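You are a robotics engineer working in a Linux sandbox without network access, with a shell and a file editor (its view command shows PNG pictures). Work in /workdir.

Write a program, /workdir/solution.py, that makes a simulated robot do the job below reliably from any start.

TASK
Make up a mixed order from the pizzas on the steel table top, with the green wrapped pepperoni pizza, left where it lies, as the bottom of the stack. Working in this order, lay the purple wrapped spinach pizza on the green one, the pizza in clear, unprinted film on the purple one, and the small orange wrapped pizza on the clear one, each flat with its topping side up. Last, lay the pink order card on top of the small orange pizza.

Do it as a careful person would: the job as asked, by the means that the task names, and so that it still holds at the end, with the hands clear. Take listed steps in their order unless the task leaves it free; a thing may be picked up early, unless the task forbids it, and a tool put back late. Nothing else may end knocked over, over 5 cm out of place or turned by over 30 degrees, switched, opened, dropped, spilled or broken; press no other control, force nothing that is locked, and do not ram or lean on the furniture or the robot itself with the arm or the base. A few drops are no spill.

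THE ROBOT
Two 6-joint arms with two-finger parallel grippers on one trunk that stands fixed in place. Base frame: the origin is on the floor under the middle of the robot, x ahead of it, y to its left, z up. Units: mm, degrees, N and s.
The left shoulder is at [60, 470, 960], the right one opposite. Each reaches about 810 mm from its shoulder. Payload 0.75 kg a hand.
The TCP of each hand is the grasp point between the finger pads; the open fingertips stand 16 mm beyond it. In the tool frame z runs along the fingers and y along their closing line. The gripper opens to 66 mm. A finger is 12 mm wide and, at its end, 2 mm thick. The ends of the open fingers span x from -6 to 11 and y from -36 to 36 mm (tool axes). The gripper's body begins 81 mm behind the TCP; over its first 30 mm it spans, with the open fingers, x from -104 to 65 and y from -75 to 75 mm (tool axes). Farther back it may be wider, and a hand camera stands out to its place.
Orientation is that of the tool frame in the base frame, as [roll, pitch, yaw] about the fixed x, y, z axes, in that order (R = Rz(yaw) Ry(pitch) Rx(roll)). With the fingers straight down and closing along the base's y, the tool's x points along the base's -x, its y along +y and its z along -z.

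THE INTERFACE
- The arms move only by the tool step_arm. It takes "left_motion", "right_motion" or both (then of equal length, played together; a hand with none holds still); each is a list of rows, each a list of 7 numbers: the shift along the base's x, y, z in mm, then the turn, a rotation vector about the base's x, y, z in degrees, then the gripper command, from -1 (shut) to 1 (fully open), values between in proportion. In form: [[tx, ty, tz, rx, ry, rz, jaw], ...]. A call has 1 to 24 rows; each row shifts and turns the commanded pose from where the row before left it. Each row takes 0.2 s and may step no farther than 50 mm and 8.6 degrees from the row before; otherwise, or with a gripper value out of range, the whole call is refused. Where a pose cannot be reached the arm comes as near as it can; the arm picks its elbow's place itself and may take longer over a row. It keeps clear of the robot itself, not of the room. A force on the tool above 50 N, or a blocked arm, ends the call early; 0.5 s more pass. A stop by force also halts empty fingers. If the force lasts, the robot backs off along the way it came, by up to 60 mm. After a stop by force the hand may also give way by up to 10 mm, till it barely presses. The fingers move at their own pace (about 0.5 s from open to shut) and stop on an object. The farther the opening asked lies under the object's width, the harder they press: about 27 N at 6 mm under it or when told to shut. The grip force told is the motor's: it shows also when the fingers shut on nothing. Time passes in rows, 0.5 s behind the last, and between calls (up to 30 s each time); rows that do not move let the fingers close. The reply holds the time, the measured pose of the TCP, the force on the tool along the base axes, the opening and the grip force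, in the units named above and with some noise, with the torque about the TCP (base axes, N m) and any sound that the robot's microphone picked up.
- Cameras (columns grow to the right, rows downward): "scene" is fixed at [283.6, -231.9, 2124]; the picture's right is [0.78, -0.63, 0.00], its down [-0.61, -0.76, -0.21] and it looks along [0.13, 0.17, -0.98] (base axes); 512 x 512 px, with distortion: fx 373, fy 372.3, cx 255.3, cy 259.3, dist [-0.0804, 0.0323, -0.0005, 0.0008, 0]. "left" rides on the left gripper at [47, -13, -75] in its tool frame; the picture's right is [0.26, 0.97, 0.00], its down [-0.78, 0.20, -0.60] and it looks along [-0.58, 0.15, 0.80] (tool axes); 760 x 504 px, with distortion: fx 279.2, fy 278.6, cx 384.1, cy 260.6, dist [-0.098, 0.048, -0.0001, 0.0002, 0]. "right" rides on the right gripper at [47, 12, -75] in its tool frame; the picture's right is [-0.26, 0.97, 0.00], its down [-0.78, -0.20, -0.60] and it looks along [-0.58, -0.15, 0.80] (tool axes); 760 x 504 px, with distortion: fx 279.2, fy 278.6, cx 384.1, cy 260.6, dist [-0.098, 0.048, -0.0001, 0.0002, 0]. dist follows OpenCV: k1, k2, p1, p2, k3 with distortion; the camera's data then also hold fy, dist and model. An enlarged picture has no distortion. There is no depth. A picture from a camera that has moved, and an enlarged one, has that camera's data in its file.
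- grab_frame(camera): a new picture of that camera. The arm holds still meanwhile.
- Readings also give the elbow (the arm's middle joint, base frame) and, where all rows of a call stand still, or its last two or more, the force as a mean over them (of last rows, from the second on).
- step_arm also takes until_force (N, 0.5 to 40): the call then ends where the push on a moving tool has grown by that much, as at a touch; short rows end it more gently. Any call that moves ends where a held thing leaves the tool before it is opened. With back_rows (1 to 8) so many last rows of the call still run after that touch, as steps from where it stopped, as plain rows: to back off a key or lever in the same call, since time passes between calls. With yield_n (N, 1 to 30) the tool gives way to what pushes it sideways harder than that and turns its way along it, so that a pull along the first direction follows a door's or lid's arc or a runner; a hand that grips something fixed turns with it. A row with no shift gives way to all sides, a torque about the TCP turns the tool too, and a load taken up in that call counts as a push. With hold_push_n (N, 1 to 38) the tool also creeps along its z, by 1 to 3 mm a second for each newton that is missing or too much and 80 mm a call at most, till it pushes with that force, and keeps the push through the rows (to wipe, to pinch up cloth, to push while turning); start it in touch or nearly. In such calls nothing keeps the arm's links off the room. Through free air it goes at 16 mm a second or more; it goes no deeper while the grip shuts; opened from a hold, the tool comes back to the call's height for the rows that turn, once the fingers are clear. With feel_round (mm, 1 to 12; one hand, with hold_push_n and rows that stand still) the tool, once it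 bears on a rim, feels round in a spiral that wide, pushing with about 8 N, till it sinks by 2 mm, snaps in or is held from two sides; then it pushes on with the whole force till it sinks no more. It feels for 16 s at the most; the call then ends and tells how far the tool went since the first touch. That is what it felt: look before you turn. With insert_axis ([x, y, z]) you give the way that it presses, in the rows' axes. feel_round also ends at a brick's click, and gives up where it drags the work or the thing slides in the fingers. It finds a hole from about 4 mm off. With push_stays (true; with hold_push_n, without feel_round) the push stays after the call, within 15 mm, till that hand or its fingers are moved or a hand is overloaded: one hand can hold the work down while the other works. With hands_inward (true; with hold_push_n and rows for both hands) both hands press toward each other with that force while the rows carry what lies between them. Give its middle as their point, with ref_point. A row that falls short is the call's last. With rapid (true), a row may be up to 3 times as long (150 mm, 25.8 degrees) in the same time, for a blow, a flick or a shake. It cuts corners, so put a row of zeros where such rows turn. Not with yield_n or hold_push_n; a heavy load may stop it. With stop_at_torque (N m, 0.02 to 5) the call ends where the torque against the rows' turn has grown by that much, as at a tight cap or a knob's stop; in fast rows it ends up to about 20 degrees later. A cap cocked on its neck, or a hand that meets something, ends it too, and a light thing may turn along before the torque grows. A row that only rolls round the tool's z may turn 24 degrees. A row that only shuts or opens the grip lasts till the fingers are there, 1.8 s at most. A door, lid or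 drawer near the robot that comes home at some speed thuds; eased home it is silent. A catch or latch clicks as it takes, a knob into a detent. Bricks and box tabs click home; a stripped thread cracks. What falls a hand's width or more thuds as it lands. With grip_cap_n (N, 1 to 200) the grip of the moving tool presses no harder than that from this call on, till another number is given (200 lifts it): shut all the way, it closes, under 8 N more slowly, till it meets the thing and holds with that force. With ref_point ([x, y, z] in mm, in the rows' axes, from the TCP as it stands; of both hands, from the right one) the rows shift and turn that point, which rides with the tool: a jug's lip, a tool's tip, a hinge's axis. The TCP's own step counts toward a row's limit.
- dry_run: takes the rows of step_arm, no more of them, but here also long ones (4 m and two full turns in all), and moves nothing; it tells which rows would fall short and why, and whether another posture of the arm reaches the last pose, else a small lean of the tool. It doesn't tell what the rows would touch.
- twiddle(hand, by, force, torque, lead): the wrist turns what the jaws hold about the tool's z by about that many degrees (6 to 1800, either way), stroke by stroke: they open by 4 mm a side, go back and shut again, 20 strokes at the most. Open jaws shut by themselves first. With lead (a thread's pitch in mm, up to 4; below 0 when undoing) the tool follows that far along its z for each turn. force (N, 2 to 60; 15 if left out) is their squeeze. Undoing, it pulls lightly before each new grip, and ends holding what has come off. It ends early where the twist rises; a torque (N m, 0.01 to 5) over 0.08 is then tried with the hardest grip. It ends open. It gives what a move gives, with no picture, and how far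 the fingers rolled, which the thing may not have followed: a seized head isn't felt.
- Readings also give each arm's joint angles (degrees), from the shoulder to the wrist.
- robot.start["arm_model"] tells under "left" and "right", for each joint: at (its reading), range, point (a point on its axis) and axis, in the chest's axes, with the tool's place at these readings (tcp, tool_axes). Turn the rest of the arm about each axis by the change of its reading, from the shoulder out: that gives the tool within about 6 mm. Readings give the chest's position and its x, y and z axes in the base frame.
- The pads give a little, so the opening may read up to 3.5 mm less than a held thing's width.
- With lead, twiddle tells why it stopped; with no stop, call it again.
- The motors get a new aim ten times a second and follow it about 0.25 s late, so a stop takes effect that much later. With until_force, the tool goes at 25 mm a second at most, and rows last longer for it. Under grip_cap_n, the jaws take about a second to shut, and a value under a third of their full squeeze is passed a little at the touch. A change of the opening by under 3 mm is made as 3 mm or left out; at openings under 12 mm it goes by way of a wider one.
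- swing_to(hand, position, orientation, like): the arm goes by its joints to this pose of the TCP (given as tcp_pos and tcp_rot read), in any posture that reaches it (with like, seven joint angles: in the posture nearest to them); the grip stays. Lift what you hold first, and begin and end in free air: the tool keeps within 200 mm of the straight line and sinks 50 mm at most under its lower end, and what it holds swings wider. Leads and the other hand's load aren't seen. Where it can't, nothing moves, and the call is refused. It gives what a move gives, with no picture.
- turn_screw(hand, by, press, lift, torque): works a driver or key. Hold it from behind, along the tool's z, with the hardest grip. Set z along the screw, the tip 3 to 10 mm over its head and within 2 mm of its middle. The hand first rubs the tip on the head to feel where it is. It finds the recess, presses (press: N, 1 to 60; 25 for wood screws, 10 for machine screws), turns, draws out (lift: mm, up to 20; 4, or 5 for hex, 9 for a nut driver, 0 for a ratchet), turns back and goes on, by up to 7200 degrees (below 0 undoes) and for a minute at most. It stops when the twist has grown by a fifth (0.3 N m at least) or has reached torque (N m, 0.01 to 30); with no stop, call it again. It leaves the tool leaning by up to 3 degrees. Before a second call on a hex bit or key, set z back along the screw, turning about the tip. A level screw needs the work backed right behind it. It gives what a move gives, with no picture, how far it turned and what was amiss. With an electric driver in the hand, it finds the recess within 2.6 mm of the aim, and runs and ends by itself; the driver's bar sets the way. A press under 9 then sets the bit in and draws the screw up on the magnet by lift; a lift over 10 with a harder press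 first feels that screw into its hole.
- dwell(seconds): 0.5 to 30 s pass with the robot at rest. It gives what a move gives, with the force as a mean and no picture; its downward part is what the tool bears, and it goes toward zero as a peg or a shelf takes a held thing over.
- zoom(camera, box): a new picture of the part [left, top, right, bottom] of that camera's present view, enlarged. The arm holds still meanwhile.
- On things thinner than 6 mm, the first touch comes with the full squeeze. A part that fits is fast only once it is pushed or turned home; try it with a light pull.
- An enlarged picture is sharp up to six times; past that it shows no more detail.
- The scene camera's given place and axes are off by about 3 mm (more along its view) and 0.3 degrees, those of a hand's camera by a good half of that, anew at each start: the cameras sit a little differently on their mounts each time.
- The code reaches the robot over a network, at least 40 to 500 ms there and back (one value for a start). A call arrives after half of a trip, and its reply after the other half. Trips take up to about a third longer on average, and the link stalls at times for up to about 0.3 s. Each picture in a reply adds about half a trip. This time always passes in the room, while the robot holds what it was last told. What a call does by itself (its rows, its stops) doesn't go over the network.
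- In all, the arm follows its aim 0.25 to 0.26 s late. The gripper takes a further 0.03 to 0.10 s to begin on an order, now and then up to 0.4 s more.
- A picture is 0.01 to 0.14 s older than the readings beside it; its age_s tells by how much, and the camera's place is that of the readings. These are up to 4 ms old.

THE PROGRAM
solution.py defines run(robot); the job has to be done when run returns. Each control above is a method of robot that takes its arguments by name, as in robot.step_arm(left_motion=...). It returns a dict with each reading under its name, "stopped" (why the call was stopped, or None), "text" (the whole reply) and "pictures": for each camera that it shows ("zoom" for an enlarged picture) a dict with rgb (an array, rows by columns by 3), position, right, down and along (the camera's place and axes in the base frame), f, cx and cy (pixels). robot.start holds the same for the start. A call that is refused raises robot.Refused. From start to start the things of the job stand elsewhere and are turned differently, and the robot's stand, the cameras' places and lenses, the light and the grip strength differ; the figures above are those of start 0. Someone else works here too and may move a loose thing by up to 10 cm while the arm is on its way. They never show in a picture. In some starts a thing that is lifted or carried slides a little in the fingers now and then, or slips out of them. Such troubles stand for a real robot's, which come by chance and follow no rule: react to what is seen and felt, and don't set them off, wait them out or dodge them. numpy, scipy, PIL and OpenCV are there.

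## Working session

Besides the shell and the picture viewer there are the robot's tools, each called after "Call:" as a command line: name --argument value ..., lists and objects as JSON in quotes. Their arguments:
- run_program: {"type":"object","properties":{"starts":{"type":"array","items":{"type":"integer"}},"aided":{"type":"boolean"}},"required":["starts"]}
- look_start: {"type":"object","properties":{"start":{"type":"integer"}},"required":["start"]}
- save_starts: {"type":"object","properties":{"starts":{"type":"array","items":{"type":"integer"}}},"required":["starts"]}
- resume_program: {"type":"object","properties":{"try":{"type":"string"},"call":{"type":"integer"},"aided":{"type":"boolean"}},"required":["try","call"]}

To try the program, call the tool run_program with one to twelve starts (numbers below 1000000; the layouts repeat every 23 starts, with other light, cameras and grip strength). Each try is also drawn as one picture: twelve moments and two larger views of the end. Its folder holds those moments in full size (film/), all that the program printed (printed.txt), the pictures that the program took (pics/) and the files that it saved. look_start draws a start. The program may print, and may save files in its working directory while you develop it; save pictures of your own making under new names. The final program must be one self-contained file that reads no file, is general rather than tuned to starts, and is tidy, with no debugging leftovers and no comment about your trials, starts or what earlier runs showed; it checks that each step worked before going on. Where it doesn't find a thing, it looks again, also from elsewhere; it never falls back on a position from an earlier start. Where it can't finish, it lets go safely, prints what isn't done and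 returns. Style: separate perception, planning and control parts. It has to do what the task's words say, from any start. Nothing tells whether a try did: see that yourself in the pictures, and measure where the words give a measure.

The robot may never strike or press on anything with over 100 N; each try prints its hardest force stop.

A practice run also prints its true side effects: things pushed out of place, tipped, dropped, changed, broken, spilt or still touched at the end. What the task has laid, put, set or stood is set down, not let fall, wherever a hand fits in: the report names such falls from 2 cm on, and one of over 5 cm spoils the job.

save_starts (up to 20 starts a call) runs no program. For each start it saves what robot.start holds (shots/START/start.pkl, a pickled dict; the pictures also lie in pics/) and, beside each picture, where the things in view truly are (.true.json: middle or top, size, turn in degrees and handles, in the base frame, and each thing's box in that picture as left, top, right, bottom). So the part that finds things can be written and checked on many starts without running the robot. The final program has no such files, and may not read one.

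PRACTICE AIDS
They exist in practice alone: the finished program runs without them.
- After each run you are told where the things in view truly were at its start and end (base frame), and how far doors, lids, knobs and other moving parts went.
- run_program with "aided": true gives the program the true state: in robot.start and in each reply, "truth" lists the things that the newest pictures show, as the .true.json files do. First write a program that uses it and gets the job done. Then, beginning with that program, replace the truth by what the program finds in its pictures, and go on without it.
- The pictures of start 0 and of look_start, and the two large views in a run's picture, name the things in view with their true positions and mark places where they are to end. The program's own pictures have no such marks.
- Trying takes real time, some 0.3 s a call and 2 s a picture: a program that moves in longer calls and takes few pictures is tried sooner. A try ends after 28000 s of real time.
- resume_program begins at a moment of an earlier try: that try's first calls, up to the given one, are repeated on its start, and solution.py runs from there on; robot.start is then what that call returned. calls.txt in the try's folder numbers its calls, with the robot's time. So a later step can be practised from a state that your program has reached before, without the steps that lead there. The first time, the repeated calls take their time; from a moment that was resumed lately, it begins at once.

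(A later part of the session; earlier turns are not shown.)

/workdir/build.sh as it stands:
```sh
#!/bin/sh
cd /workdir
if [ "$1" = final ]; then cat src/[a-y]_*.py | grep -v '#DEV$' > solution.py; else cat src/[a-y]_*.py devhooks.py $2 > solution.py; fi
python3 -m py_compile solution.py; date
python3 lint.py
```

```bash
cd /workdir && cat src/b_geom.py src/c_perc.py
```

```text
# ------------------------------------------------------------------ geometry and arm model

def turn(rotvec):
    """Rotation matrix of a rotation vector."""
    return cv2.Rodrigues(np.radians(np.asarray(rotvec, float)))[0]


def turn_between(rot_from, rot_to):
    """Rotation vector, about the base axes, from one orientation to another."""
    return Rotation.from_matrix(rot_to @ rot_from.T).as_rotvec(degrees=True)


def heading(yaw):
    """Level unit vector."""
    return np.array([np.cos(np.radians(yaw)), np.sin(np.radians(yaw)), 0.0])


def yaw_of(vector):
    return float(np.degrees(np.arctan2(vector[1], vector[0])))


def level_distance(a, b):
    return float(np.hypot(a[0] - b[0], a[1] - b[1]))


def at_height(point, z):
    return np.array([point[0], point[1], z], float)


@dataclass
class Picture:
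    """An image with the camera that took it; the columns of `axes` are right, down, along."""
    rgb: np.ndarray
    position: np.ndarray
    axes: np.ndarray
    matrix: np.ndarray
    dist: np.ndarray

    @classmethod
    def of(cls, data):
        axes = np.stack([data["right"], data["down"], data["along"]], axis=1)
        matrix = np.array([[data["f"], 0, data["cx"]], [0, data.get("fy", data["f"]), data["cy"]],
                           [0, 0, 1.0]])
        return cls(np.asarray(data["rgb"]), np.array(data["position"], float),
                   Rotation.from_matrix(axes).as_matrix(), matrix,
                   np.array(data.get("dist", np.zeros(5)), float))

    def moved(self, change):
        """The same picture with its camera shifted by change[:3] and turned by change[3:]."""
        return replace(self, position=self.position + change[:3], axes=turn(change[3:]) @ self.axes)

    def project(self, points):
        local = (points - self.position) @ self.axes
        depth = np.maximum(local[..., 2], 1.0)
        x, y = local[..., 0] / depth, local[..., 1] / depth
        k1, k2, p1, p2, k3 = self.dist
        r2 = np.minimum(x * x + y * y, 9.0)
        gain = 1 + r2 * (k1 + r2 * (k2 + r2 * k3))
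        u = x * gain + 2 * p1 * x * y + p2 * (r2 + 2 * x * x)
        v = y * gain + 2 * p2 * x * y + p1 * (r2 + 2 * y * y)
        return np.stack([u, v], axis=-1) * self.matrix.diagonal()[:2] + self.matrix[:2, 2]

    def rays(self, pixels):
        """Viewing directions of pixels, in the camera's axes."""
        flat = cv2.undistortPointsIter(np.asarray(pixels, float).reshape(-1, 1, 2), self.matrix,
                                       self.dist, None, None, (cv2.TERM_CRITERIA_COUNT, 30, 0))
        return np.c_[flat[:, 0], np.ones(len(flat))]

    def cast(self, rays, z):
        """Where rays, given in the camera's axes, meet the level plane at height z."""
        along = rays @ self.axes.T
        return self.position + along * ((z - self.position[2]) / along[..., 2])[..., None]

    def slide(self, point, z):
        """The point at height z that is seen in the same place as `point`."""
        return self.cast((point - self.position) @ self.axes, z)

    def sample(self, points):
        """Colours at a 2-D array of points, and which of the points are in view."""
        pixels = self.project(points).astype(np.float32)
        colours = cv2.remap(self.rgb.astype(np.float32), pixels[..., 0], pixels[..., 1],
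                            cv2.INTER_LINEAR, borderMode=cv2.BORDER_REPLICATE)
        return colours, np.all((pixels >= 0) & (pixels <= np.array(self.rgb.shape[1::-1]) - 1), axis=-1)


class TopView:
    """A picture redrawn on a level plane as seen from above; rows run along x, columns along y."""

    def __init__(self, picture, centre, reach, scale):
        half = np.round(np.broadcast_to(reach, 2) / scale).astype(int)
        self.scale = scale
        self.corner = np.asarray(centre, float) - np.r_[half * scale, 0]
        self.points = self.point(np.moveaxis(np.indices(2 * half + 1), 0, -1))
        self.rgb, self.valid = picture.sample(self.points)

    def point(self, cells):
        cells = np.asarray(cells, float)
        return self.corner + np.concatenate([cells * self.scale, cells[..., :1] * 0], axis=-1)

    def distance_from(self, point):
        return np.hypot(self.points[..., 0] - point[0], self.points[..., 1] - point[1])


class Chain:
    """Kinematics of one arm over its six moving joints."""
    MOVING = [0, 1, 3, 4, 5, 6]

    def __init__(self, start, hand):
        model, chest = start["arm_model"][hand], np.array(start["chest position"])
        self.rest = np.array(model["at"])[self.MOVING]
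        self.limits = np.array(model["range"])[self.MOVING]
        self.pivots = np.array(model["point"])[self.MOVING] + chest
        axes = np.array(model["axis"])[self.MOVING]
        self.axes = axes / np.linalg.norm(axes, axis=1, keepdims=True)
        self.tcp = np.array(model["tcp"]) + chest
        self.tool = Rotation.from_matrix(np.array(model["tool_axes"]).T).as_matrix()
        self.shoulder = self.pivots[1]

    def corrected(self, errors):
        """This chain with offsets of its joints, a shift and a tilt of its shoulder, and a shift of its tool."""
        offsets, shift, tilt, tool_shift = np.split(errors, [6, 9, 11])
        true, tilt = copy(self), turn(np.r_[tilt, 0])
        true.rest, true.shoulder = self.rest - offsets, self.shoulder + shift
        true.pivots, true.axes = true.shoulder + (self.pivots - self.shoulder) @ tilt.T, self.axes @ tilt.T
        true.tool = tilt @ self.tool
        true.tcp = true.shoulder + tilt @ (self.tcp - self.shoulder) + true.tool @ tool_shift
        return true

    def frames(self, joints):
        """Pivots and axes of the joints, and the tool's position and orientation."""
        rot, shift, pivots, axes = np.eye(3), np.zeros(3), [], []
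        for pivot, axis, angle in zip(self.pivots, self.axes, joints - self.rest):
            pivots.append(rot @ pivot + shift)
            axes.append(rot @ axis)
            rot = rot @ turn(axis * angle)
            shift = pivots[-1] - rot @ pivot
        return np.array(pivots), np.array(axes), rot @ self.tcp + shift, rot @ self.tool

    def forward(self, joints):
        return self.frames(joints)[2:]

    def inverse(self, position, rot, near):
        """Joint angles for a pose, in the posture of `near`; None if there are none."""
        joints = np.array(near, float)
        for _ in range(40):
            pivots, axes, tcp, tool = self.frames(joints)
            miss = np.r_[position - tcp, turn_between(tool, rot)]
            if np.abs(miss).max() < 0.01:
                return joints
            jacobian = np.r_[np.radians(np.cross(axes, tcp - pivots)).T, axes.T]
            step = np.linalg.lstsq(jacobian, miss, rcond=1e-4)[0]
            joints += step * min(1.0, 20 / max(np.abs(step).max(), 1e-9))
        return None

    def leverage(self, joints, beyond=0.0):
        """Gravity's lever (m) on each joint: for the arm itself, and for a load beyond the TCP."""
        pivots, axes, tcp, tool = self.frames(joints)
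        lever = np.cross(-UP, axes) / 1000
        own = 0.4 * lever @ (tcp - pivots[4])
        own[1] += lever[1] @ (pivots[2] + pivots[4] - 2 * pivots[1])
        own[2] += lever[2] @ (pivots[4] - pivots[2])
        return own, np.sum(lever * (tcp + tool[:, 2] * beyond - pivots), axis=1)


# ------------------------------------------------------------------ perception

@dataclass(frozen=True)
class Kind:
    """What a sort of pizza looks like; `thickness` and `circle` are shares of its radius."""
    name: str
    radii: tuple        # the least and the greatest radius to look for
    thickness: float
    circle: float       # where its top turns darker outward: the label's ring, or the crust
    hue: float = None   # of the label's ring against the label's ground; None without a label


GREEN = Kind("green pizza", (122, 162), 0.147, 0.756, -165)
PURPLE = Kind("purple pizza", (122, 162), 0.147, 0.756, -90)
CLEAR = Kind("clear-wrapped pizza", (119, 158), 0.115, 0.946)
ORANGE = Kind("orange pizza", (104, 140), 0.170, 0.746, 55)
STACK_ORDER = (GREEN, PURPLE, CLEAR, ORANGE)
CARD_SIZE = np.array([127.0, 76.0])
CARD_THICKNESS = 2.0
# The open fingers' outline as the right hand's camera sees it, in the tool's frame.
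FINGER_OUTLINE = np.array([[[18.5, -42.3, -24.5], [8.5, -32.9, 15.6], [-1.8, -33.0, 15.7], [-17.2, -33.2, -55.6]],
                           [[-11.8, 33.6, -64.8], [-1.8, 32.6, 15.9], [9.0, 32.5, 15.1], [21.7, 45.3, -34.8]]])
SPOKES = np.array([heading(angle) for angle in range(0, 360, 2)])


@dataclass
class Pizza:
    kind: Kind
    top: np.ndarray     # the middle of its upper face
    radius: float

    @property
    def thickness(self):
        return self.kind.thickness * self.radius

    @property
    def middle(self):
        return self.top - UP * self.thickness / 2

    def extent(self, _direction):
        return self.radius


@dataclass
class Card:
    corners: np.ndarray

    @property
    def middle(self):
        return self.corners.mean(axis=0)

    @property
    def sides(self):
        return self.corners[[1, 3]] - self.corners[0]

    @property
    def size(self):
        """Its length and width as they are seen, in shares of an order card's."""
        return np.sort(np.linalg.norm(self.sides, axis=1))[::-1] / CARD_SIZE

    @property
    def whole(self):
        """Seen at its full size, so neither leaning nor much hidden."""
        return self.size.min() > 0.85

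    @property
    def radius(self):
        return level_distance(self.corners[0], self.middle)

    def extent(self, direction):
        """How far it reaches from its middle in a direction."""
        return float(0.5 / np.max(np.abs(self.sides @ direction) / np.sum(self.sides ** 2, axis=1)))


@dataclass
class Table:
    point: np.ndarray   # on the near edge of its top
    inward: np.ndarray

    @property
    def z(self):
        return self.point[2]

    @property
    def along(self):
        return np.cross(UP, self.inward)

    def depth(self, points):
        """How far points lie inside the near edge."""
        return (points - self.point) @ self.inward


def tint(rgb):
    """Redness and yellowness of colours, whatever their brightness."""
    red, green, blue = np.moveaxis(rgb, -1, 0)
    return np.stack([red - green, (red + green) / 2 - blue], axis=-1) / (rgb.mean(axis=-1, keepdims=True) + 10)


def slopes(view, blur, floor):
    """Which way a view gets brighter, as vectors that reach length one at clear edges."""
    grey = view.rgb.mean(axis=2)
    slope = np.dstack([ndimage.gaussian_filter(grey, blur, order=order) for order in ((1, 0), (0, 1))])
    return slope * (view.valid / (np.linalg.norm(slope, axis=2) + floor))[..., None]


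def circle_candidates(view, radii, count):
    """Centres and radii of the best circles at which a view turns darker outward."""
    slope = slopes(view, 0.8, 3.0)
    half = int(max(radii) / view.scale) + 2
    offsets = np.moveaxis(np.indices((2 * half + 1,) * 2), 0, -1) - half
    distance = np.maximum(np.linalg.norm(offsets, axis=2), 1)
    scores = []
    for radius in radii:
        ring = np.clip(1 - np.abs(distance - radius / view.scale), 0, 1)
        kernel = offsets * (ring / ring.sum() / distance)[..., None]
        scores.append(signal.fftconvolve(slope, kernel, mode="same", axes=(0, 1)).sum(axis=2))
    best, which = np.max(scores, axis=0), np.argmax(scores, axis=0)
    cells = np.argwhere((best == ndimage.maximum_filter(best, 7)) & (best > 0.2))
    cells = sorted(map(tuple, cells), key=lambda cell: -best[cell])[:count]
    return [(view.point(cell), radii[which[cell]]) for cell in cells]


def trace_circle(picture, centre, radius):
    """Refine a circle along spokes; returns its centre, its radius and the share of it that shows."""
    for window in (5.0, 3.0):
        steps = radius + np.arange(-window - 2, window + 2, 0.25)
        grey = picture.sample(centre + SPOKES[:, None] * steps[:, None])[0].mean(axis=2)
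        fall = -ndimage.gaussian_filter1d(grey, 3, axis=1, order=1)[:, 8:-8] * 4
        clear = fall.max(axis=1) > 2
        if clear.sum() < 20:
            return centre, radius, 0.0
        rim = (centre + SPOKES * steps[8:-8][fall.argmax(axis=1), None])[clear, :2]
        fit = least_squares(lambda c: np.linalg.norm(rim - c[:2], axis=1) - c[2],
                            np.r_[centre[:2], radius], loss="cauchy", f_scale=0.7)
        centre, radius = at_height(fit.x, centre[2]), fit.x[2]
    return centre, radius, np.sum(np.abs(fit.fun) < 1.8) / len(SPOKES)


def chequered(picture, centre, radius):
    """How clearly a label's two rows of squares run round outside a circle, from 0 to about 1."""
    rows = picture.sample(centre + SPOKES[:, None] * radius * np.array([[1.075], [1.165]]))[0].mean(axis=2)
    wave = rows[:, 0] - rows[:, 1]
    wave = np.tanh((wave - ndimage.gaussian_filter1d(wave, 4, mode="wrap")) / 8)
    return 2 * np.abs(np.fft.rfft(wave))[22:36].max() / len(wave)


def looks_like(picture, pizza):
    """Whether the pattern and the colours inside a circle are those of the pizza's kind."""
    def band(inner, outer):
        shares = np.linspace(inner, outer, 8)[:, None]
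        return tint(picture.sample(pizza.top + SPOKES[:, None] * shares * pizza.radius)[0])

    def pattern(circle):
        DBG.append(round(float(chequered(picture, pizza.top, pizza.radius * circle)),2))  #DEV
        return chequered(picture, pizza.top, pizza.radius * circle)

    if pizza.kind.hue is None:
        yellow = np.median(band(0.2, 0.9)[..., 1]) - np.percentile(band(1.1, 1.4)[..., 1], 30)
        return yellow > 0.03 and max(pattern(GREEN.circle), pattern(pizza.kind.circle)) < 0.55
    contrast = band(0.765, 0.89).mean(axis=(0, 1)) - band(0.71, 0.735).mean(axis=(0, 1))
    return (contrast @ heading(pizza.kind.hue)[:2] > max(0.025, 0.8 * np.linalg.norm(contrast))
            and pattern(pizza.kind.circle) > 0.35)


def find_pizza(picture, kind, near, reach, radius=None):
    """The pizza of a kind whose top lies level, within `reach` of `near` and at its height."""
    radii = np.arange(*kind.radii, 3.0) if radius is None else radius * np.array([0.97, 0.985, 1, 1.015, 1.03])
    view = TopView(picture, near, np.add(reach, radii[-1]), 2.5)
    best, best_share = None, 0.45
    for centre, size in circle_candidates(view, radii * kind.circle, 12):
        centre, size, share = trace_circle(picture, centre, size)
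        pizza = Pizza(kind, centre, size / kind.circle)
        if share > best_share and looks_like(picture, pizza):
            best, best_share = pizza, share
    DBG.append(('share', round(float(best_share),2)))  #DEV
    return best


def edge_contrast(picture, table, spots, gap):
    """How much brighter it is just inside a line than just outside, at those spots on it that aren't reddish."""
    colours, valid = picture.sample(spots[:, None] + table.inward * np.array([[gap], [-gap]]))
    grey = colours.mean(axis=2) + 10
    redness = tint(colours)[..., 0].max(axis=1) - tint(picture.rgb[::8, ::8].mean(axis=(0, 1)))[0]
    return np.log(grey[:, 0] / grey[:, 1]) * valid.all(axis=1) * (redness < 0.15)


def bare_spots(table, pizzas, step):
    """Spots of a line in the gaps of the row of pizzas."""
    ends = [(pizza.top - table.point) @ table.along for pizza in pizzas]
    spots = table.point + table.along * np.arange(min(ends), max(ends), step)[:, None]
    for pizza in pizzas:
        spots = spots[np.linalg.norm((spots - pizza.top)[:, :2], axis=1) > pizza.radius + 12]
    return spots


def find_table(picture, pizzas, z):
    """The table's near edge: going outward, the first long line at which bright turns dark."""
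    row = at_height(np.mean([pizza.top for pizza in pizzas], axis=0), z)

    def score(line):
        spots = bare_spots(line, pizzas, 5)
        return np.tanh(edge_contrast(picture, line, spots, 3)).sum() / (len(spots) + 10) if len(spots) else 0

    lines = [[Table(row - heading(yaw) * back, heading(yaw)) for back in np.arange(20, 200, 2.0)]
             for yaw in np.arange(-14, 14.1, 0.4)]
    scores, parallels = max((([score(line) for line in parallels], parallels) for parallels in lines),
                            key=lambda scored: max(scored[0]))
    found = signal.find_peaks(scores, height=max(0.08, 0.65 * max(scores)), distance=10)[0]
    DBG.append([(int(i*2+20),round(float(scores[i]),2)) for i in signal.find_peaks(scores,height=.05,distance=10)[0]])  #DEV
    return parallels[found[0]] if len(found) else None


def trace_table(pictures, table, pizzas):
    """Refine the table's edge in enlarged pictures."""
    spots, shifts, found = bare_spots(table, pizzas, 2), np.arange(-10, 10.1, 0.25), []
    for picture in pictures:
        contrast = np.array([edge_contrast(picture, table, spots + table.inward * shift, 0.8)
                             * picture.sample((spots + table.inward * shift)[None])[0][0].mean(axis=1)
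                             for shift in shifts])
        clear = contrast.max(axis=0) > 12
        found += zip((spots[clear] - table.point) @ table.along, shifts[contrast.argmax(axis=0)][clear])
    if len(found) < 20:
        return table
    along, across = np.transpose(found)
    skew, shift = least_squares(lambda line: np.polyval(line, along) - across,
                                tuple(stats.siegelslopes(across, along)), x_scale=[1e-3, 1], loss="cauchy").x
    inward = table.inward - table.along * skew
    return Table(table.point + table.inward * shift, inward / np.linalg.norm(inward))


def find_card(picture, near, reach):
    """The pink card within `reach` of `near`: a patch of its size, or a smaller one with square corners."""
    view = TopView(picture, near, np.add(reach, 80), 1.0 if np.max(reach) < 250 else 2.5)
    rgb = cv2.GaussianBlur(view.rgb, (0, 0), 1.0)
    rgb = rgb / np.median((picture.rgb + 1.0) / (picture.rgb.mean(axis=2, keepdims=True) + 1), axis=(0, 1))
    red, green, blue = np.moveaxis(rgb, -1, 0)
    pink = np.minimum(red - green, 2 * (blue - green) + 0.5 * (red - green)) * view.valid
    bluish = blue - green - 0.25 * (red - green)
    patches, _ = ndimage.label(ndimage.binary_opening((pink > 0.13 * red + 5) & (green > 0.42 * red), iterations=2))
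    best, best_area = None, 0.3
    for label in 1 + np.flatnonzero(np.bincount(patches.ravel())[1:] * view.scale ** 2 > 2000):
        patch = patches == label
        patch = ndimage.binary_dilation(patch, iterations=3) & (pink > np.median(pink[patch]) / 2)
        cells = np.argwhere(ndimage.binary_fill_holes(patch)).astype(np.float32)
        box = cv2.minAreaRect(cells)
        card, fill = Card(view.point(cv2.boxPoints(box))), len(cells) / (box[1][0] * box[1][1] + 1)
        DBG.append(('card', card.size.round(2), round(fill,2), np.median(rgb[patch],axis=0).round()))  #DEV
        likely = fill > 0.7 if card.whole else fill > 0.87 and np.median(bluish[patch]) > 0
        if likely and card.size.max() < 1.2 and card.size.prod() * fill > best_area:
            best, best_area = card, card.size.prod() * fill
    return best


def camera_shift(picture, hand):
    """How far a hand's camera, given in the tool's frame, is off its place, by the open fingers' outline."""
    corners = FINGER_OUTLINE * [1, -SIDE[hand], 1]
    sides = np.diff(corners, axis=1).reshape(-1, 1, 3)
    points = corners[:, :-1].reshape(-1, 1, 3) + sides * np.linspace(0.1, 0.9, 10)[:, None]
    pixel_out = np.cross(sides / np.linalg.norm(sides, axis=2, keepdims=True), points - picture.position)
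    pixel_out *= -SIDE[hand] / picture.matrix[0, 0]
    grid, best = (np.indices((15, 15, 29)).reshape(3, -1).T - [7, 7, 14]) @ picture.axes.T, np.zeros(3)
    for gap, step in ((4.0, 1.0), (2.0, 0.4), (0.8, 0.15)):
        shifts = best + grid * step
        inside, outside = (picture.sample((points + pixel_out * offset).reshape(-1, 3) - shifts[:, None])[0]
                           .mean(axis=2) + 10 for offset in (-gap, gap))
        best = shifts[np.tanh(2 * np.log(outside / inside)).mean(axis=1).argmax()]
    return best


def detail(view, fine):
    """Band-passed brightness and colour differences, with the local contrast evened out."""
    red, green, blue = np.moveaxis(view.rgb, -1, 0)
    planes = np.dstack([(red + green + blue) / 6, red - green, (red + green) / 2 - blue])
    planes = cv2.GaussianBlur(planes, (0, 0), fine) - cv2.GaussianBlur(planes, (0, 0), 4 * fine)
    energy = cv2.GaussianBlur(np.sum(planes ** 2, axis=2), (0, 0), 4 * fine)
    return (planes * (view.valid / np.sqrt(energy + 4))[..., None]).astype(np.float32)


def peak(score):
    """The highest value of a map, and its place to a fraction of a cell (None on the border)."""
    row, col = np.unravel_index(np.argmax(score), score.shape)
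    if not (0 < row < score.shape[0] - 1 and 0 < col < score.shape[1] - 1):
        return float(score[row, col]), None
    lines = np.array([score[row - 1:row + 2, col], score[row, col - 1:col + 2]], float)
    bend = np.minimum(lines[:, 0] - 2 * lines[:, 1] + lines[:, 2], -1e-9)
    return float(score[row, col]), np.array([row, col]) + (lines[:, 0] - lines[:, 2]) / (2 * bend)


def match_patches(overhead, close, top, radius, scale, search):
    """Points of a pizza's top as the overhead picture has them, and their pixels in the close one."""
    half, search = 12, int(search / scale)
    reach = radius + (half + search + 1) * scale
    known, seen = TopView(overhead, top, reach, scale), TopView(close, top, reach, scale)
    known_detail, seen_detail = detail(known, 1.2), detail(seen, 1.2)
    usable = (known.distance_from(top) < 0.86 * radius) & known.valid & seen.valid
    stride, pairs = int(radius / 8 / scale), []
    for row, col in np.argwhere(usable[::stride, ::stride]) * stride:
        wide = half + search
        likeness, place = peak(cv2.matchTemplate(
            seen_detail[row - wide:row + wide + 1, col - wide:col + wide + 1],
            known_detail[row - half:row + half + 1, col - half:col + half + 1], cv2.TM_CCOEFF_NORMED))
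        if place is not None and likeness > 0.4:
            pairs.append([(row, col), place + (row - search, col - search)])
    pairs = np.reshape(pairs, (-1, 2, 2))
    return known.point(pairs[:, 0]), close.project(seen.point(pairs[:, 1]))


def match_top(overhead, close, top, radius):
    """Match a pizza's top between two pictures, though the close one's camera is only roughly known.

    Returns the points as the overhead picture has them and their pixels in the close picture,
    or None.
    """
    known = TopView(overhead, top, radius, 3.0)
    pattern = detail(known, 1.2) * (known.distance_from(top) < radius)[..., None]
    guesses = []
    for tilt_x in (-5, -2.5, 0, 2.5, 5):
        for tilt_y in (-5, -2.5, 0, 2.5, 5):
            for rise in (-30, -20, -10, 0, 10, 20, 30):
                guess = close.moved(np.array([0, 0, rise, tilt_x, tilt_y, 0]))
                seen = TopView(guess, top, radius + 60, 3.0)
                likeness, place = peak(cv2.matchTemplate(detail(seen, 1.2), pattern, cv2.TM_CCORR))
                if place is not None:
                    guesses.append((likeness, guess.moved(np.r_[known.corner - seen.point(place), 0, 0, 0])))
    for _, camera in sorted(guesses, key=lambda guess: -guess[0])[:4]:
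        for scale, search in ((2.0, 12), (1.5, 8), (1.0, 4), (0.8, 3)):
            points, pixels = match_patches(overhead, camera, top, radius, scale, search)
            if len(points) < 20:
                break
            fit = least_squares(lambda change: (camera.moved(change).project(points) - pixels).ravel(),
                                np.zeros(6), loss="cauchy", f_scale=scale ** 2 / 2)
            camera = camera.moved(fit.x)
        else:
            good = np.linalg.norm(camera.project(points) - pixels, axis=1) < 1.0
            if good.sum() >= 40:
                return points[good], pixels[good]
    return None
```

```bash
cd /workdir && for s in 23 48 52 32; do echo "== $s"; grep -A26 "^== card off 4" runs/029_start$s/dev.txt | head -32 | cut -c1-170; grep "^table" runs/029_start$s/dev.txt; done
```

```text
== 23
== card off 460 overhang 10.6
  263 r T [ 350. -158. 1096.] err [-1.   1.4 -2.3] q [ 74 -10 127  80 -58  28] w 13.9 
  266 r s [ 483. -552. 1093.] err [-0.4  1.9 -5.4] q [-8  6 74 -6 87  4] w 13.9 
  268 r T [ 495. -554.  924.] err [-0.3 -0.9 -2.1] q [ -9  10 102  -6  52   4] w 13.9 
  270 r F [ 495. -554.  899.] err [ 0.2  0.2 -0.6] q [ -9  12 105  -6  47   4] w 13.9 
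  273 r F [ 479. -553.  899.] err [ 5.8 -0.1 -0.7] q [ -9   8 110  -6  42   4] w 13.9 
dragged [-16.5   0.8  -0. ] [13.8, -0.8, 10.7] [ 484.8 -553.1  898.6] [('order', [490.0, -556.0, 898.0], -93.0, 0)]
  275 r F [ 479. -553.  959.] err [  0.3   0.1 -14.9] q [ -9   5 104  -6  53   4] w 13.9 
  277 r F [ 479. -553. 1096.] err [  0.7   2.4 -18.5] q [-8  2 82 -6 78  4] w 13.9 
  280 r s [ 383. -533. 1096.] err [ 2.7 -0.1 -6.6] q [ -9 -42 157  -4 -25  92] w 13.9 
seen orange pizza [572.7 -99.9 966.3] R 126.6 (0.95,) ('err', [-3.3, 1.1, -0.7], 127.0, 'tilt', 0)
seen card [ 485.6 -553.5  897.7]  (array([1., 1.]), 1.0) ('err', [-4.4, 2.5, -0.3], 63.5, 'tilt', 0)
== card off 462 overhang 20.6
  282 r T [ 386. -533. 1096.] err [ 1.  -0.   0.2] q [ -9 -43 156  -4 -23  92] w 65.6 
  284 r s [ 423. -550. 1096.] err [-2.3  1.8 -6.7] q [-23 -30 151 -43 -38 124] w 65.6 
  286 r T [ 423. -550.  900.] err [ 0.7 -0.4 -0.3] q [-24  27 158 -28 -96  90] w 65.6 
seen card [ 485.7 -553.5  897.7]  (array([1., 1.]), 1.0) ('err', [-4.3, 2.5, -0.3], 63.5, 'tilt', 0)
  288 r F [ 461. -552.  900.] err [ 1.  -1.4  4.9] q [-20  26 151 -23 -90  93] w 65.6 
pinched depth 13 width 1.2 [ 462.4 -553.9  905. ] [('order', [491.0, -556.0, 908.0], -93.0, 2)]
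  290 r F [ 461. -552.  920.] err [-0.8  0.5  1.6] q [-20  20 153 -24 -85  94] w 1.2 
seen card [ 484.6 -554.4  917.7]  (array([1., 1.]), 0.97) ('err', [-4.4, -0.4, -6.3], 63.5, 'tilt', 1)
  301 r T [ 555. -102. 1027.] err [ 0.3  0.3 -0.9] q [ 49  22  86 107 -36  -4] w 1.2 
  302 r F [ 555. -102. 1009.] err [-0.8  0.8 -1.3] q [ 49  23  88 103 -35   0] w 1.2 
dip [ 554.2 -101.2 1007.4] [('wrapp', [582.0, -105.0, 929.0], 157.0, 0), ('wrapp', [580.0, -104.0, 907.0], 177.0, 0), ('clear', [579.0, -102.0, 948.0], 167.0, 0), ('small
  308 r F [ 558. -101.  993.] err [-0.9  1.6 -0.4] q [ 47  26  76 137 -43 -32] w 24.1 
down [557.2 -99.7 992.8] [('wrapp', [582.0, -105.0, 929.0], 157.0, 0), ('wrapp', [580.0, -104.0, 907.0], 177.0, 0), ('clear', [579.0, -102.0, 948.0], 167.0, 0), ('small',
  311 r F [ 527. -108. 1038.] err [-0.1  0.9  4.8] q [ 49  19  78 139 -48 -34] w 24.1 
seen orange pizza [ 572.6 -100.   966.3] R 126.6 (0.87,) ('err', [-3.4, 2.0, -0.7], 127.0, 'tilt', 0)
  317 r T [ 383. -533. 1096.] err [ 1.2  3.1 -1.5] q [ -8 -43 157  -2 -26  90] w 65.8 
seen card [ 582.8 -111.4  895.7]  (array([1.1, 1.1]), 0.99) ('err', [1.8, -13.4, -83.3], 63.5, 'tilt', 0)
== card off 6 overhang -35.5
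Done: lay the order card on the orange pizza.
table [496.7  53.6 895.7] -2.726602264169035
== 48
== card off 464 overhang 10.0
  280 r T [ 397. -168. 1095.] err [ 0.7  0.7 -0.3] q [ 60 -10 127  81 -48  27] w 14.1 
  284 r s [ 502. -566. 1092.] err [-1.3  1.9 -8. ] q [-13  11  69   5  88  -2] w 14.1 
  286 r T [ 513. -568.  923.] err [-2.  -1.  -2.3] q [-14  13  98   5  53  -2] w 14.1 
  288 r F [ 513. -568.  898.] err [-0.1 -1.1  0. ] q [-13  15  99   4  49  -1] w 14.1 
  290 r F [ 496. -567.  898.] err [ 8.  -0.7  0.7] q [-14  12 104   5  45  -2] w 13.9 
dragged [-17.    1.4  -0. ] [20.1, -3.5, 7.7] [ 503.7 -567.2  899. ] [('order', [506.0, -561.0, 897.0], -95.0, 0), ('piece', [614.0, -696.0, 905.0], None, None)]
  293 r F [ 496. -567.  958.] err [  0.4  -0.5 -13.7] q [-14   9  99   5  55  -2] w 14.1 
  295 r F [ 496. -567. 1095.] err [  0.4  -1.7 -17. ] q [-14   7  76   4  80  -2] w 14.1 
  298 r s [ 378. -529. 1095.] err [ 2.4  0.4 -6.9] q [-12 -43 158   1 -25  92] w 14.1 
seen orange pizza [ 597.6 -111.4  958.2] R 114.1 (0.99,) ('err', [-1.4, -4.4, -0.8], 114.0, 'tilt', 0)
seen card [ 503.8 -566.9  896.8]  (array([1., 1.]), 1.0) ('err', [-2.2, -5.9, -0.2], 63.5, 'tilt', 0)
== card off 465 overhang 19.2
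  303 r T [ 426. -561.  899.] err [ 0.7  1.  -1.9] q [-27  28 157 -17 -96  88] w 65.7 
seen card [ 503.7 -567.1  896.8]  (array([1., 1.]), 1.0) ('err', [-2.3, -6.1, -0.2], 63.5, 'tilt', 0)
  305 r F [ 477. -565.  899.] err [0.3 0.1 7.4] q [-22  27 148 -12 -87  90] w 65.7 
pinched depth 12 width 1.3 [ 478.9 -564.4  906.2] [('order', [507.0, -560.0, 908.0], -95.0, 2)]
  308 r F [ 471. -564.  899.] err [-2.   1.3 -3. ] q [-22  28 149 -12 -88  90] w 1.3 
  313 r T [ 448. -562.  899.] err [-2.1  0.1  0.1] q [-25  27 154 -15 -92  89] w 65.9 
seen orange pizza [ 597.5 -111.5  958.2] R 114.1 (0.99,) ('err', [-1.5, -4.5, -0.8], 114.0, 'tilt', 0)
seen card [ 495.4 -565.5  896.8]  (array([1., 1.]), 1.0) ('err', [-2.6, -6.5, -0.2], 63.5, 'tilt', 0)
== card off 465 overhang 27.7
  314 r T [ 417. -559.  899.] err [-0.2 -0.8 -2.6] q [-28  28 158 -19 -97  87] w 65.9 
seen card [ 495.4 -565.5  896.8]  (array([1., 1.]), 1.0) ('err', [-2.6, -6.5, -0.2], 63.5, 'tilt', 0)
  317 r F [ 473. -564.  899.] err [-0.7 -1.3  5.5] q [-22  27 149 -12 -88  90] w 65.9 
pinched depth 16 width 1.3 [ 473.2 -564.6  903.2] [('order', [498.0, -559.0, 905.0], -95.0, 1)]
  320 r F [ 473. -564.  919.] err [-2.3  0.8 -0.2] q [-22  22 150 -13 -83  92] w 1.5 
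seen card [ 493.1 -566.5  916.8]  (array([1., 1.]), 0.96) ('err', [-2.9, -8.5, -3.2], 63.5, 'tilt', 0)
  330 r T [ 582. -112. 1017.] err [-2.  -0.1 -1.9] q [ 44  25  84 116 -36  -8] w 1.3 
  332 r F [ 582. -112.  999.] err [-1.8  0.2 -2.3] q [ 44  26  85 113 -35  -4] w 1.3 
dip [ 579.7 -111.9  996.5] [('wrapp', [599.0, -107.0, 925.0], 155.0, 0), ('wrapp', [600.0, -107.0, 905.0], 176.0, 0), ('clear', [597.0, -107.0, 942.0], 58.0, 0), ('small'
  337 r F [ 585. -112.  984.] err [-1.2  1.8 -0.4] q [ 41  30  72 147 -43 -37] w 24.3 
table [532.3  35.6 894.8] -4.554974956239565
== 52
== card off 461 overhang 10.4
  306 r T [ 371. -168. 1093.] err [-1.9  2.2 -0.1] q [ 68 -10 128  82 -53  24] w 14.1 
  310 r s [ 511. -567. 1094.] err [-0.9  2.2 -5.5] q [-12   9  72  -1  85  -3] w 14.1 
  312 r T [ 506. -566.  921.] err [-0.9 -0.6  0.7] q [-12  12 100  -1  54  -3] w 14.1 
  314 r F [ 506. -566.  896.] err [ 1.  -1.5  1. ] q [-12  14 102  -1  50  -3] w 14.1 
  317 r F [ 490. -565.  896.] err [ 4.  -0.6  1.4] q [-13  11 106  -1  47  -4] w 14.1 
dragged [-16.6   1.1  -0. ] [15.0, -1.6, 4.8] [ 493.6 -565.4  897.5] [('order', [490.0, -567.0, 895.0], -94.0, 0)]
  320 r F [ 490. -565.  956.] err [ 0.9  1.3 -5.7] q [-12   7 100  -1  58  -3] w 14.1 
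  322 r F [ 490. -564. 1093.] err [ 1.1  2.4 -9. ] q [-12   5  77  -1  83  -3] w 14.1 
  325 r s [ 381. -528. 1093.] err [ 2.7  0.4 -6.8] q [-10 -42 158  -1 -24  87] w 14.1 
seen orange pizza [ 593.5 -113.5  962. ] R 124.8 (0.99,) ('err', [3.5, 2.5, -1.0], 125.0, 'tilt', 0)
seen card [ 493.3 -564.2  894.5]  (array([1., 1.]), 1.0) ('err', [3.3, 2.8, -0.5], 63.5, 'tilt', 0)
== card off 462 overhang 23.5
  328 r T [ 383. -528. 1093.] err [ 0.1 -1.1 -0.2] q [-10 -43 157   1 -21  85] w 66.0 
  330 r s [ 415. -559. 1092.] err [-2.3  1.2 -6.2] q [-28 -30 152 -42 -38 121] w 66.0 
  332 r T [ 415. -559.  897.] err [-0.1 -1.1  1.5] q [-28  28 158 -25 -95  84] w 66.0 
seen card [ 493.3 -564.2  894.5]  (array([1., 1.]), 1.0) ('err', [3.3, 2.8, -0.5], 63.5, 'tilt', 0)
  335 r F [ 471. -563.  897.] err [ 0.5 -0.1  0.4] q [-22  28 148 -18 -86  88] w 66.0 
pinched depth 16 width 1.3 [ 471.8 -562.8  896.5] [('order', [490.0, -567.0, 899.0], -94.0, 0)]
  338 r F [ 471. -563.  917.] err [ 0.5 -0.1  1.6] q [-22  22 149 -19 -82  89] w 1.3 
seen card [ 491.4 -566.9  914.5]  (array([1., 1.]), 0.97) ('err', [2.4, 0.1, -5.5], 63.5, 'tilt', 0)
  350 r T [ 580. -113. 1020.] err [-0.4  1.7 -0.1] q [ 45  25  83 111 -34 -11] w 1.3 
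  351 r F [ 580. -113. 1002.] err [ 0.5  0.2 -1.1] q [ 45  26  85 108 -33  -6] w 1.3 
dip [ 580.3 -112.6 1001.1] [('wrapp', [592.0, -117.0, 925.0], 154.0, 0), ('wrapp', [592.0, -119.0, 904.0], 176.0, 0), ('clear', [589.0, -116.0, 944.0], 158.0, 0), ('small
  357 r F [ 583. -112.  989.] err [ 0.8  0.9 -0.3] q [ 43  30  72 142 -42 -39] w 24.2 
down [ 584.2 -111.3  988.5] [('wrapp', [592.0, -117.0, 925.0], 154.0, 0), ('wrapp', [592.0, -119.0, 904.0], 176.0, 0), ('clear', [589.0, -116.0, 944.0], 158.0, 0), ('smal
  361 r F [ 547. -118. 1034.] err [-1.2  2.1  3.4] q [ 45  22  76 143 -46 -40] w 24.2 
seen orange pizza [ 593.5 -113.5  962. ] R 124.8 (0.94,) ('err', [3.5, 2.5, -1.0], 125.0, 'tilt', 0)
  367 r T [ 381. -528. 1093.] err [ 0.3 -0.3 -0.6] q [-10 -43 158   1 -25  86] w 66.0 
seen card [ 580.  -125.5  892.5]  (array([1.1, 1.1]), 0.99) ('err', [-18.0, -12.5, -82.5], 63.5, 'tilt', 0)
== card off 8 overhang -41.0
Done: lay the order card on the orange pizza.
table [519.5  41.4 892.5] -3.8789762968407846
== 32
== card off 458 overhang 9.4
  284 r T [ 450. -124. 1101.] err [-1.3  2.4 -0.8] q [ 59   3 111  76 -44  24] w 14.1 
  288 r s [ 555. -516. 1101.] err [-0.1  1.4 -6.7] q [-4 21 53 -3 93  0] w 14.1 
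  290 r T [ 558. -516.  930.] err [-0.6 -2.  -1. ] q [-4 20 86 -4 58  0] w 14.1 
  291 r F [ 558. -516.  905.] err [ 2.2 -1.2  4.9] q [-4 22 88 -4 54  0] w 14.1 
  294 r F [ 540. -514.  905.] err [3.4 0.2 5.5] q [-4 18 94 -3 52  0] w 14.1 
dragged [-17.6   1.8  -0. ] [16.6, -1.0, 4.2] [ 543.6 -513.9  910.2] [('order', [545.0, -510.0, 903.0], -96.0, 0)]
  296 r F [ 540. -514.  965.] err [ 0.2 -0.6 -3.6] q [-4 16 87 -4 62  0] w 14.1 
  298 r F [ 541. -515. 1101.] err [ 1.  -0.7 -6.7] q [-4 16 61 -4 88  0] w 14.1 
  301 r s [ 379. -532. 1101.] err [ 2.8 -1.2 -6.7] q [-10 -42 156  -4 -23  90] w 14.1 
seen orange pizza [658.5 -69.2 966. ] R 116.4 (1.0,) ('err', [-0.5, -1.2, -0.0], 116.5, 'tilt', 0)
seen card [ 543.8 -512.   903.2]  (array([1., 1.]), 1.0) ('err', [-1.2, -2.0, 0.2], 63.5, 'tilt', 0)
== card off 457 overhang 23.9
  305 r T [ 466. -504.  905.] err [-0.6 -1.4  0.1] q [ -2  26 152   0 -89  90] w 66.0 
seen card [ 543.8 -511.8  903.2]  (array([1., 1.]), 1.0) ('err', [-1.2, -1.8, 0.2], 63.5, 'tilt', 0)
  308 r F [ 522. -510.  905.] err [ 0.7 -0.1 -1.1] q [ -3  28 141  -2 -79  90] w 66.0 
pinched depth 16 width 1.2 [ 523.6 -509.6  905.3] [('order', [547.0, -510.0, 903.0], -96.0, 0)]
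  311 r F [ 522. -510.  925.] err [-0.2 -0.3 -0.3] q [ -3  23 142  -1 -75  89] w 1.2 
seen card [ 543.5 -511.7  923.2]  (array([1., 1.]), 0.96) ('err', [-1.5, -1.7, 1.2], 63.5, 'tilt', 0)
  321 r T [ 643.  -72. 1024.] err [ 0.3  0.8 -0.8] q [ 44  42  53 125 -40 -28] w 1.2 
  323 r F [ 643.  -72. 1006.] err [ 0.3  1.5 -0. ] q [ 45  43  55 122 -38 -25] w 1.2 
dip [ 643.5  -70.6 1006.3] [('wrapp', [660.0, -68.0, 931.0], 153.0, 0), ('wrapp', [661.0, -70.0, 912.0], 174.0, 0), ('clear', [658.0, -68.0, 949.0], 149.0, 0), ('small', 
  328 r F [647. -72. 992.] err [-0.1 -0.7  0.4] q [ 42  52  32 148 -57 -51] w 24.3 
down [646.5 -72.3 992.4] [('wrapp', [660.0, -68.0, 931.0], 153.0, 0), ('wrapp', [661.0, -70.0, 912.0], 174.0, 0), ('clear', [658.0, -68.0, 949.0], 149.0, 0), ('small', [6
  332 r F [ 613.  -77. 1037.] err [-0.   1.1 -0.7] q [ 44  42  41 147 -58 -49] w 24.3 
seen orange pizza [658.5 -69.2 966. ] R 116.4 (0.92,) ('err', [-0.5, -1.2, -0.0], 116.5, 'tilt', 0)
  338 r T [ 379. -532. 1101.] err [ 0.9  1.2 -0.9] q [ -9 -44 156  -3 -22  90] w 66.0 
seen card [659.5 -98.5 901.2]  (array([1.1, 1.1]), 0.99) ('err', [-3.5, -32.5, -75.8], 63.5, 'tilt', 0)
== card off 5 overhang -33.8
Done: lay the order card on the orange pizza.
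table [590.5  83.5 901.2] -5.883818841936224
```

```bash
cd /workdir && ./build.sh final && wc solution.py && grep -n "dev_\|DBG\|LOG\|DEV\|print(\|open(\|truth" solution.py; awk 'length>118' solution.py | head; cat lint.py; cat src/d_calib.py
```

```text
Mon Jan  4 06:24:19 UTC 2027
 1546  8484 72631 solution.py
1525:                print(f"Trouble: {trouble}")
1543:            print(f"Done: {steps.pop(0)[0]}.")
1546:        print(f"Stopped, as {trouble}. Not done: {'; '.join(name for name, _ in steps)}.")
import symtable,builtins,re
src=open('solution.py').read(); top=symtable.symtable(src,'s','exec')
known={s.get_name() for s in top.get_symbols() if s.is_assigned() or s.is_imported() or s.is_namespace()}|set(dir(builtins))
def walk(t):
    for s in t.get_symbols():
        if s.is_global() and s.is_referenced() and s.get_name() not in known: print('UNDEFINED',t.get_name(),s.get_name())
    for c in t.get_children(): walk(c)
walk(top)
for n in set(re.findall(r'def (\w+)',src))|set(re.findall(r'^([A-Z_]+) =',src,re.M)):
    if len(re.findall(r'\b'+n+r'\b',src))<2 and n!='run': print('unused',n)
# ------------------------------------------------------------------ calibration

WORKTOP_HEIGHT = 900.0      # of a usual work table; only the first guess for the calibration


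@dataclass
class Sighting:
    """Points on a pizza's top as the scene camera and a hand's camera saw them at one time."""
    hand: str
    joints: np.ndarray
    overhead: Picture
    rays: np.ndarray
    close: Picture      # with its camera given in the tool's frame
    pixels: np.ndarray
    height: float       # of the points above the table


class Calibration:
    """The table's height, and how the cameras and the arms differ from what the robot reads.

    `values` holds the table's height, the scene camera's shift and turn, and for each hand the
    errors of its chain and its camera's turn.
    """
    SPREAD = np.r_[40, 3.5, 3.5, 7, [0.3] * 3,
                   np.tile([1.2, 1.2, 1.2, 3, 2, 3, 4, 4, 4, 0.4, 0.4, 1.5, 1.5, 1.5, 0.2, 0.2, 0.2], 2)]

    def __init__(self, nominal):
        self.nominal = nominal
        self.sightings = []
        self.camera_shifts = {hand: [] for hand in HANDS}
        self._set(np.zeros(len(self.SPREAD)))

    def _set(self, values):
        of_hands = dict(zip(HANDS, values[7:].reshape(2, -1)))
        self.values, self.table_z = values, WORKTOP_HEIGHT + values[0]
        self.chains = {hand: self.nominal[hand].corrected(errors[:-3]) for hand, errors in of_hands.items()}
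        self.mounts = {hand: np.r_[np.median(self.camera_shifts[hand] or [np.zeros(3)], axis=0), errors[-3:]]
                       for hand, errors in of_hands.items()}

    def scene(self, picture):
        """A picture of the scene camera, with that camera where it truly is."""
        return picture.moved(self.values[1:7])

    def hand_view(self, hand, joints, picture):
        """A picture with its camera in the tool's frame, put into the base frame by the joints' readings."""
        position, rot = self.chains[hand].forward(joints)
        picture = picture.moved(self.mounts[hand])
        return replace(picture, position=position + rot @ picture.position, axes=rot @ picture.axes)

    def _misses(self, seen):
        points = self.scene(seen.overhead).cast(seen.rays, self.table_z + seen.height)
        return (self.hand_view(seen.hand, seen.joints, seen.close).project(points) - seen.pixels).ravel()

    def _fit(self, sightings):
        """Fit all values; returns the worst sighting's error in pixels."""
        def residuals(values):
            self._set(values)
            return np.concatenate([self._misses(seen) * np.sqrt(10 / len(seen.pixels)) for seen in sightings]
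                                  + [values / self.SPREAD])

        self._set(least_squares(residuals, 0 * self.values, x_scale=self.SPREAD, max_nfev=15).x)
        return max(np.sqrt(np.mean(self._misses(seen) ** 2)) for seen in sightings)

    def add(self, sighting):
        """Take in a sighting; if they don't all agree then, leave out the one that fits least."""
        self.sightings.append(sighting)
        self.camera_shifts[sighting.hand].append(camera_shift(sighting.close, sighting.hand))
        if self._fit(self.sightings) > 2.5 and len(self.sightings) > 1:
            self.sightings = min(([seen for seen in self.sightings if seen is not odd]
                                  for odd in self.sightings), key=self._fit)
            self._fit(self.sightings)

    def count(self, hand):
        return sum(seen.hand == hand for seen in self.sightings)
```

Call:
run_program --starts '[20,21,22,3,4,10,11,17,120,141,207,314]'

```text
start 20: the program ran to its end; ended at 342 s after 213 calls; force stops 0; side effects: none; picture: runs/030_start20/film.png
truly, at the start (base frame, mm): wrapped pizza middle [663.0, 253.0, 917.0], turned -176.0 degrees; wrapped pizza middle [673.0, -57.0, 917.0], turned -176.0 degrees; clear-wrapped pizza middle [572.0, 548.0, 914.0], turned -176.0 degrees; small wrapped pizza middle [680.0, -352.0, 918.0], turned -176.0 degrees; order card middle [638.0, -511.0, 908.0], turned -86.0 degrees
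truly, at the end (base frame, mm): wrapped pizza middle [671.0, -57.0, 939.0], turned 163.0 degrees; wrapped pizza middle [673.0, -57.0, 917.0], turned -176.0 degrees; clear-wrapped pizza middle [675.0, -55.0, 959.0], turned 172.0 degrees; small wrapped pizza middle [669.0, -58.0, 978.0], turned -156.0 degrees; order card middle [651.0, -62.0, 990.0], turned -80.0 degrees; piece of crust middle [756.0, -629.0, 916.0]; scrap tub middle [759.0, -662.0, 946.0], turned -86.0 degrees
Done: find the pizzas and the table.
Done: lay the purple pizza on the green pizza.
Done: lay the clear-wrapped pizza on the purple pizza.
Done: lay the orange pizza on the clear-wrapped pizza.
Done: lay the order card on the orange pizza.

start 21: the program ran to its end; ended at 335 s after 227 calls; force stops 0; side effects: none; picture: runs/030_start21/film.png
truly, at the start (base frame, mm): wrapped pizza middle [585.0, 200.0, 907.0], turned -5.0 degrees; wrapped pizza middle [571.0, -97.0, 907.0], turned 179.0 degrees; clear-wrapped pizza middle [554.0, 568.0, 905.0], turned 72.0 degrees; small wrapped pizza middle [561.0, -401.0, 908.0], turned 179.0 degrees; order card middle [506.0, -556.0, 898.0], turned -91.0 degrees
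truly, at the end (base frame, mm): wrapped pizza middle [567.0, -95.0, 929.0], turned -25.0 degrees; wrapped pizza middle [571.0, -97.0, 907.0], turned 179.0 degrees; clear-wrapped pizza middle [567.0, -92.0, 948.0], turned 61.0 degrees; small wrapped pizza middle [564.0, -92.0, 968.0], turned -153.0 degrees; order card middle [572.0, -87.0, 980.0], turned -79.0 degrees; piece of crust middle [614.0, -683.0, 906.0]; scrap tub middle [614.0, -717.0, 936.0], turned -91.0 degrees; piece of crust middle [614.0, -750.0, 906.0]
Done: find the pizzas and the table.
Done: lay the purple pizza on the green pizza.
Done: lay the clear-wrapped pizza on the purple pizza.
Done: lay the orange pizza on the clear-wrapped pizza.
Done: lay the order card on the orange pizza.

start 22: the simulator could not run this start; take another

start 3: the simulator could not run this start; take another

start 4: the simulator could not run this start; take another

start 10: the simulator could not run this start; take another

start 11: the simulator could not run this start; take another

start 17: the simulator could not run this start; take another

start 120: the program ran to its end; ended at 348 s after 237 calls; force stops 0; side effects: none; picture: runs/030_start120/film.png
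truly, at the start (base frame, mm): wrapped pizza middle [617.0, 260.0, 919.0], turned -176.0 degrees; wrapped pizza middle [638.0, -40.0, 919.0], turned -176.0 degrees; clear-wrapped pizza middle [595.0, 583.0, 917.0], turned 2.0 degrees; small wrapped pizza middle [653.0, -344.0, 920.0], turned -176.0 degrees; order card middle [611.0, -503.0, 910.0], turned -86.0 degrees
truly, at the end (base frame, mm): wrapped pizza middle [639.0, -40.0, 941.0], turned 165.0 degrees; wrapped pizza middle [638.0, -40.0, 919.0], turned -176.0 degrees; clear-wrapped pizza middle [641.0, -39.0, 960.0], turned -18.0 degrees; small wrapped pizza middle [640.0, -46.0, 979.0], turned -160.0 degrees; order card middle [618.0, -53.0, 992.0], turned -66.0 degrees; piece of crust middle [729.0, -621.0, 918.0]; scrap tub middle [732.0, -655.0, 948.0], turned -86.0 degrees; piece of crust middle [734.0, -688.0, 918.0]
Done: find the pizzas and the table.
Done: lay the purple pizza on the green pizza.
Done: lay the clear-wrapped pizza on the purple pizza.
Done: lay the orange pizza on the clear-wrapped pizza.
Done: lay the order card on the orange pizza.

start 141: the simulator could not run this start; take another

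start 207: the program ran to its end; ended at 370 s after 222 calls; force stops 0; side effects: none; picture: runs/030_start207/film.png
truly, at the start (base frame, mm): wrapped pizza middle [595.0, 201.0, 907.0], turned 177.0 degrees; wrapped pizza middle [580.0, -104.0, 907.0], turned 177.0 degrees; clear-wrapped pizza middle [559.0, 503.0, 905.0], turned 177.0 degrees; small wrapped pizza middle [561.0, -403.0, 909.0], turned 177.0 degrees; order card middle [500.0, -556.0, 898.0], turned -93.0 degrees
truly, at the end (base frame, mm): wrapped pizza middle [581.0, -105.0, 929.0], turned 157.0 degrees; wrapped pizza middle [581.0, -104.0, 907.0], turned 177.0 degrees; clear-wrapped pizza middle [580.0, -101.0, 948.0], turned 167.0 degrees; small wrapped pizza middle [580.0, -100.0, 967.0], turned -163.0 degrees; order card middle [562.0, -99.0, 979.0], turned -77.0 degrees; piece of crust middle [604.0, -687.0, 907.0]; scrap tub middle [603.0, -721.0, 937.0], turned -93.0 degrees; piece of crust middle [601.0, -754.0, 906.0]
Done: find the pizzas and the table.
Done: lay the purple pizza on the green pizza.
Done: lay the clear-wrapped pizza on the purple pizza.
Done: lay the orange pizza on the clear-wrapped pizza.
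Done: lay the order card on the orange pizza.

start 314: the program ran to its end; ended at 368 s after 241 calls; force stops 0; side effects: none; picture: runs/030_start314/film.png
truly, at the start (base frame, mm): wrapped pizza middle [597.0, 253.0, 911.0], turned -177.0 degrees; wrapped pizza middle [614.0, -40.0, 911.0], turned -86.0 degrees; clear-wrapped pizza middle [604.0, 587.0, 909.0], turned 113.0 degrees; small wrapped pizza middle [613.0, -319.0, 912.0], turned -177.0 degrees; order card middle [581.0, -484.0, 903.0], turned -87.0 degrees
truly, at the end (base frame, mm): wrapped pizza middle [613.0, -38.0, 931.0], turned 161.0 degrees; wrapped pizza middle [614.0, -40.0, 911.0], turned -86.0 degrees; clear-wrapped pizza middle [613.0, -36.0, 948.0], turned 91.0 degrees; small wrapped pizza middle [613.0, -37.0, 966.0], turned -155.0 degrees; order card middle [619.0, -35.0, 977.0], turned -77.0 degrees; piece of crust middle [697.0, -604.0, 911.0]; scrap tub middle [699.0, -638.0, 941.0], turned -87.0 degrees; piece of crust middle [701.0, -671.0, 911.0]
Done: find the pizzas and the table.
Done: lay the purple pizza on the green pizza.
Done: lay the clear-wrapped pizza on the purple pizza.
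Done: lay the orange pizza on the clear-wrapped pizza.
Done: lay the order card on the orange pizza.
```

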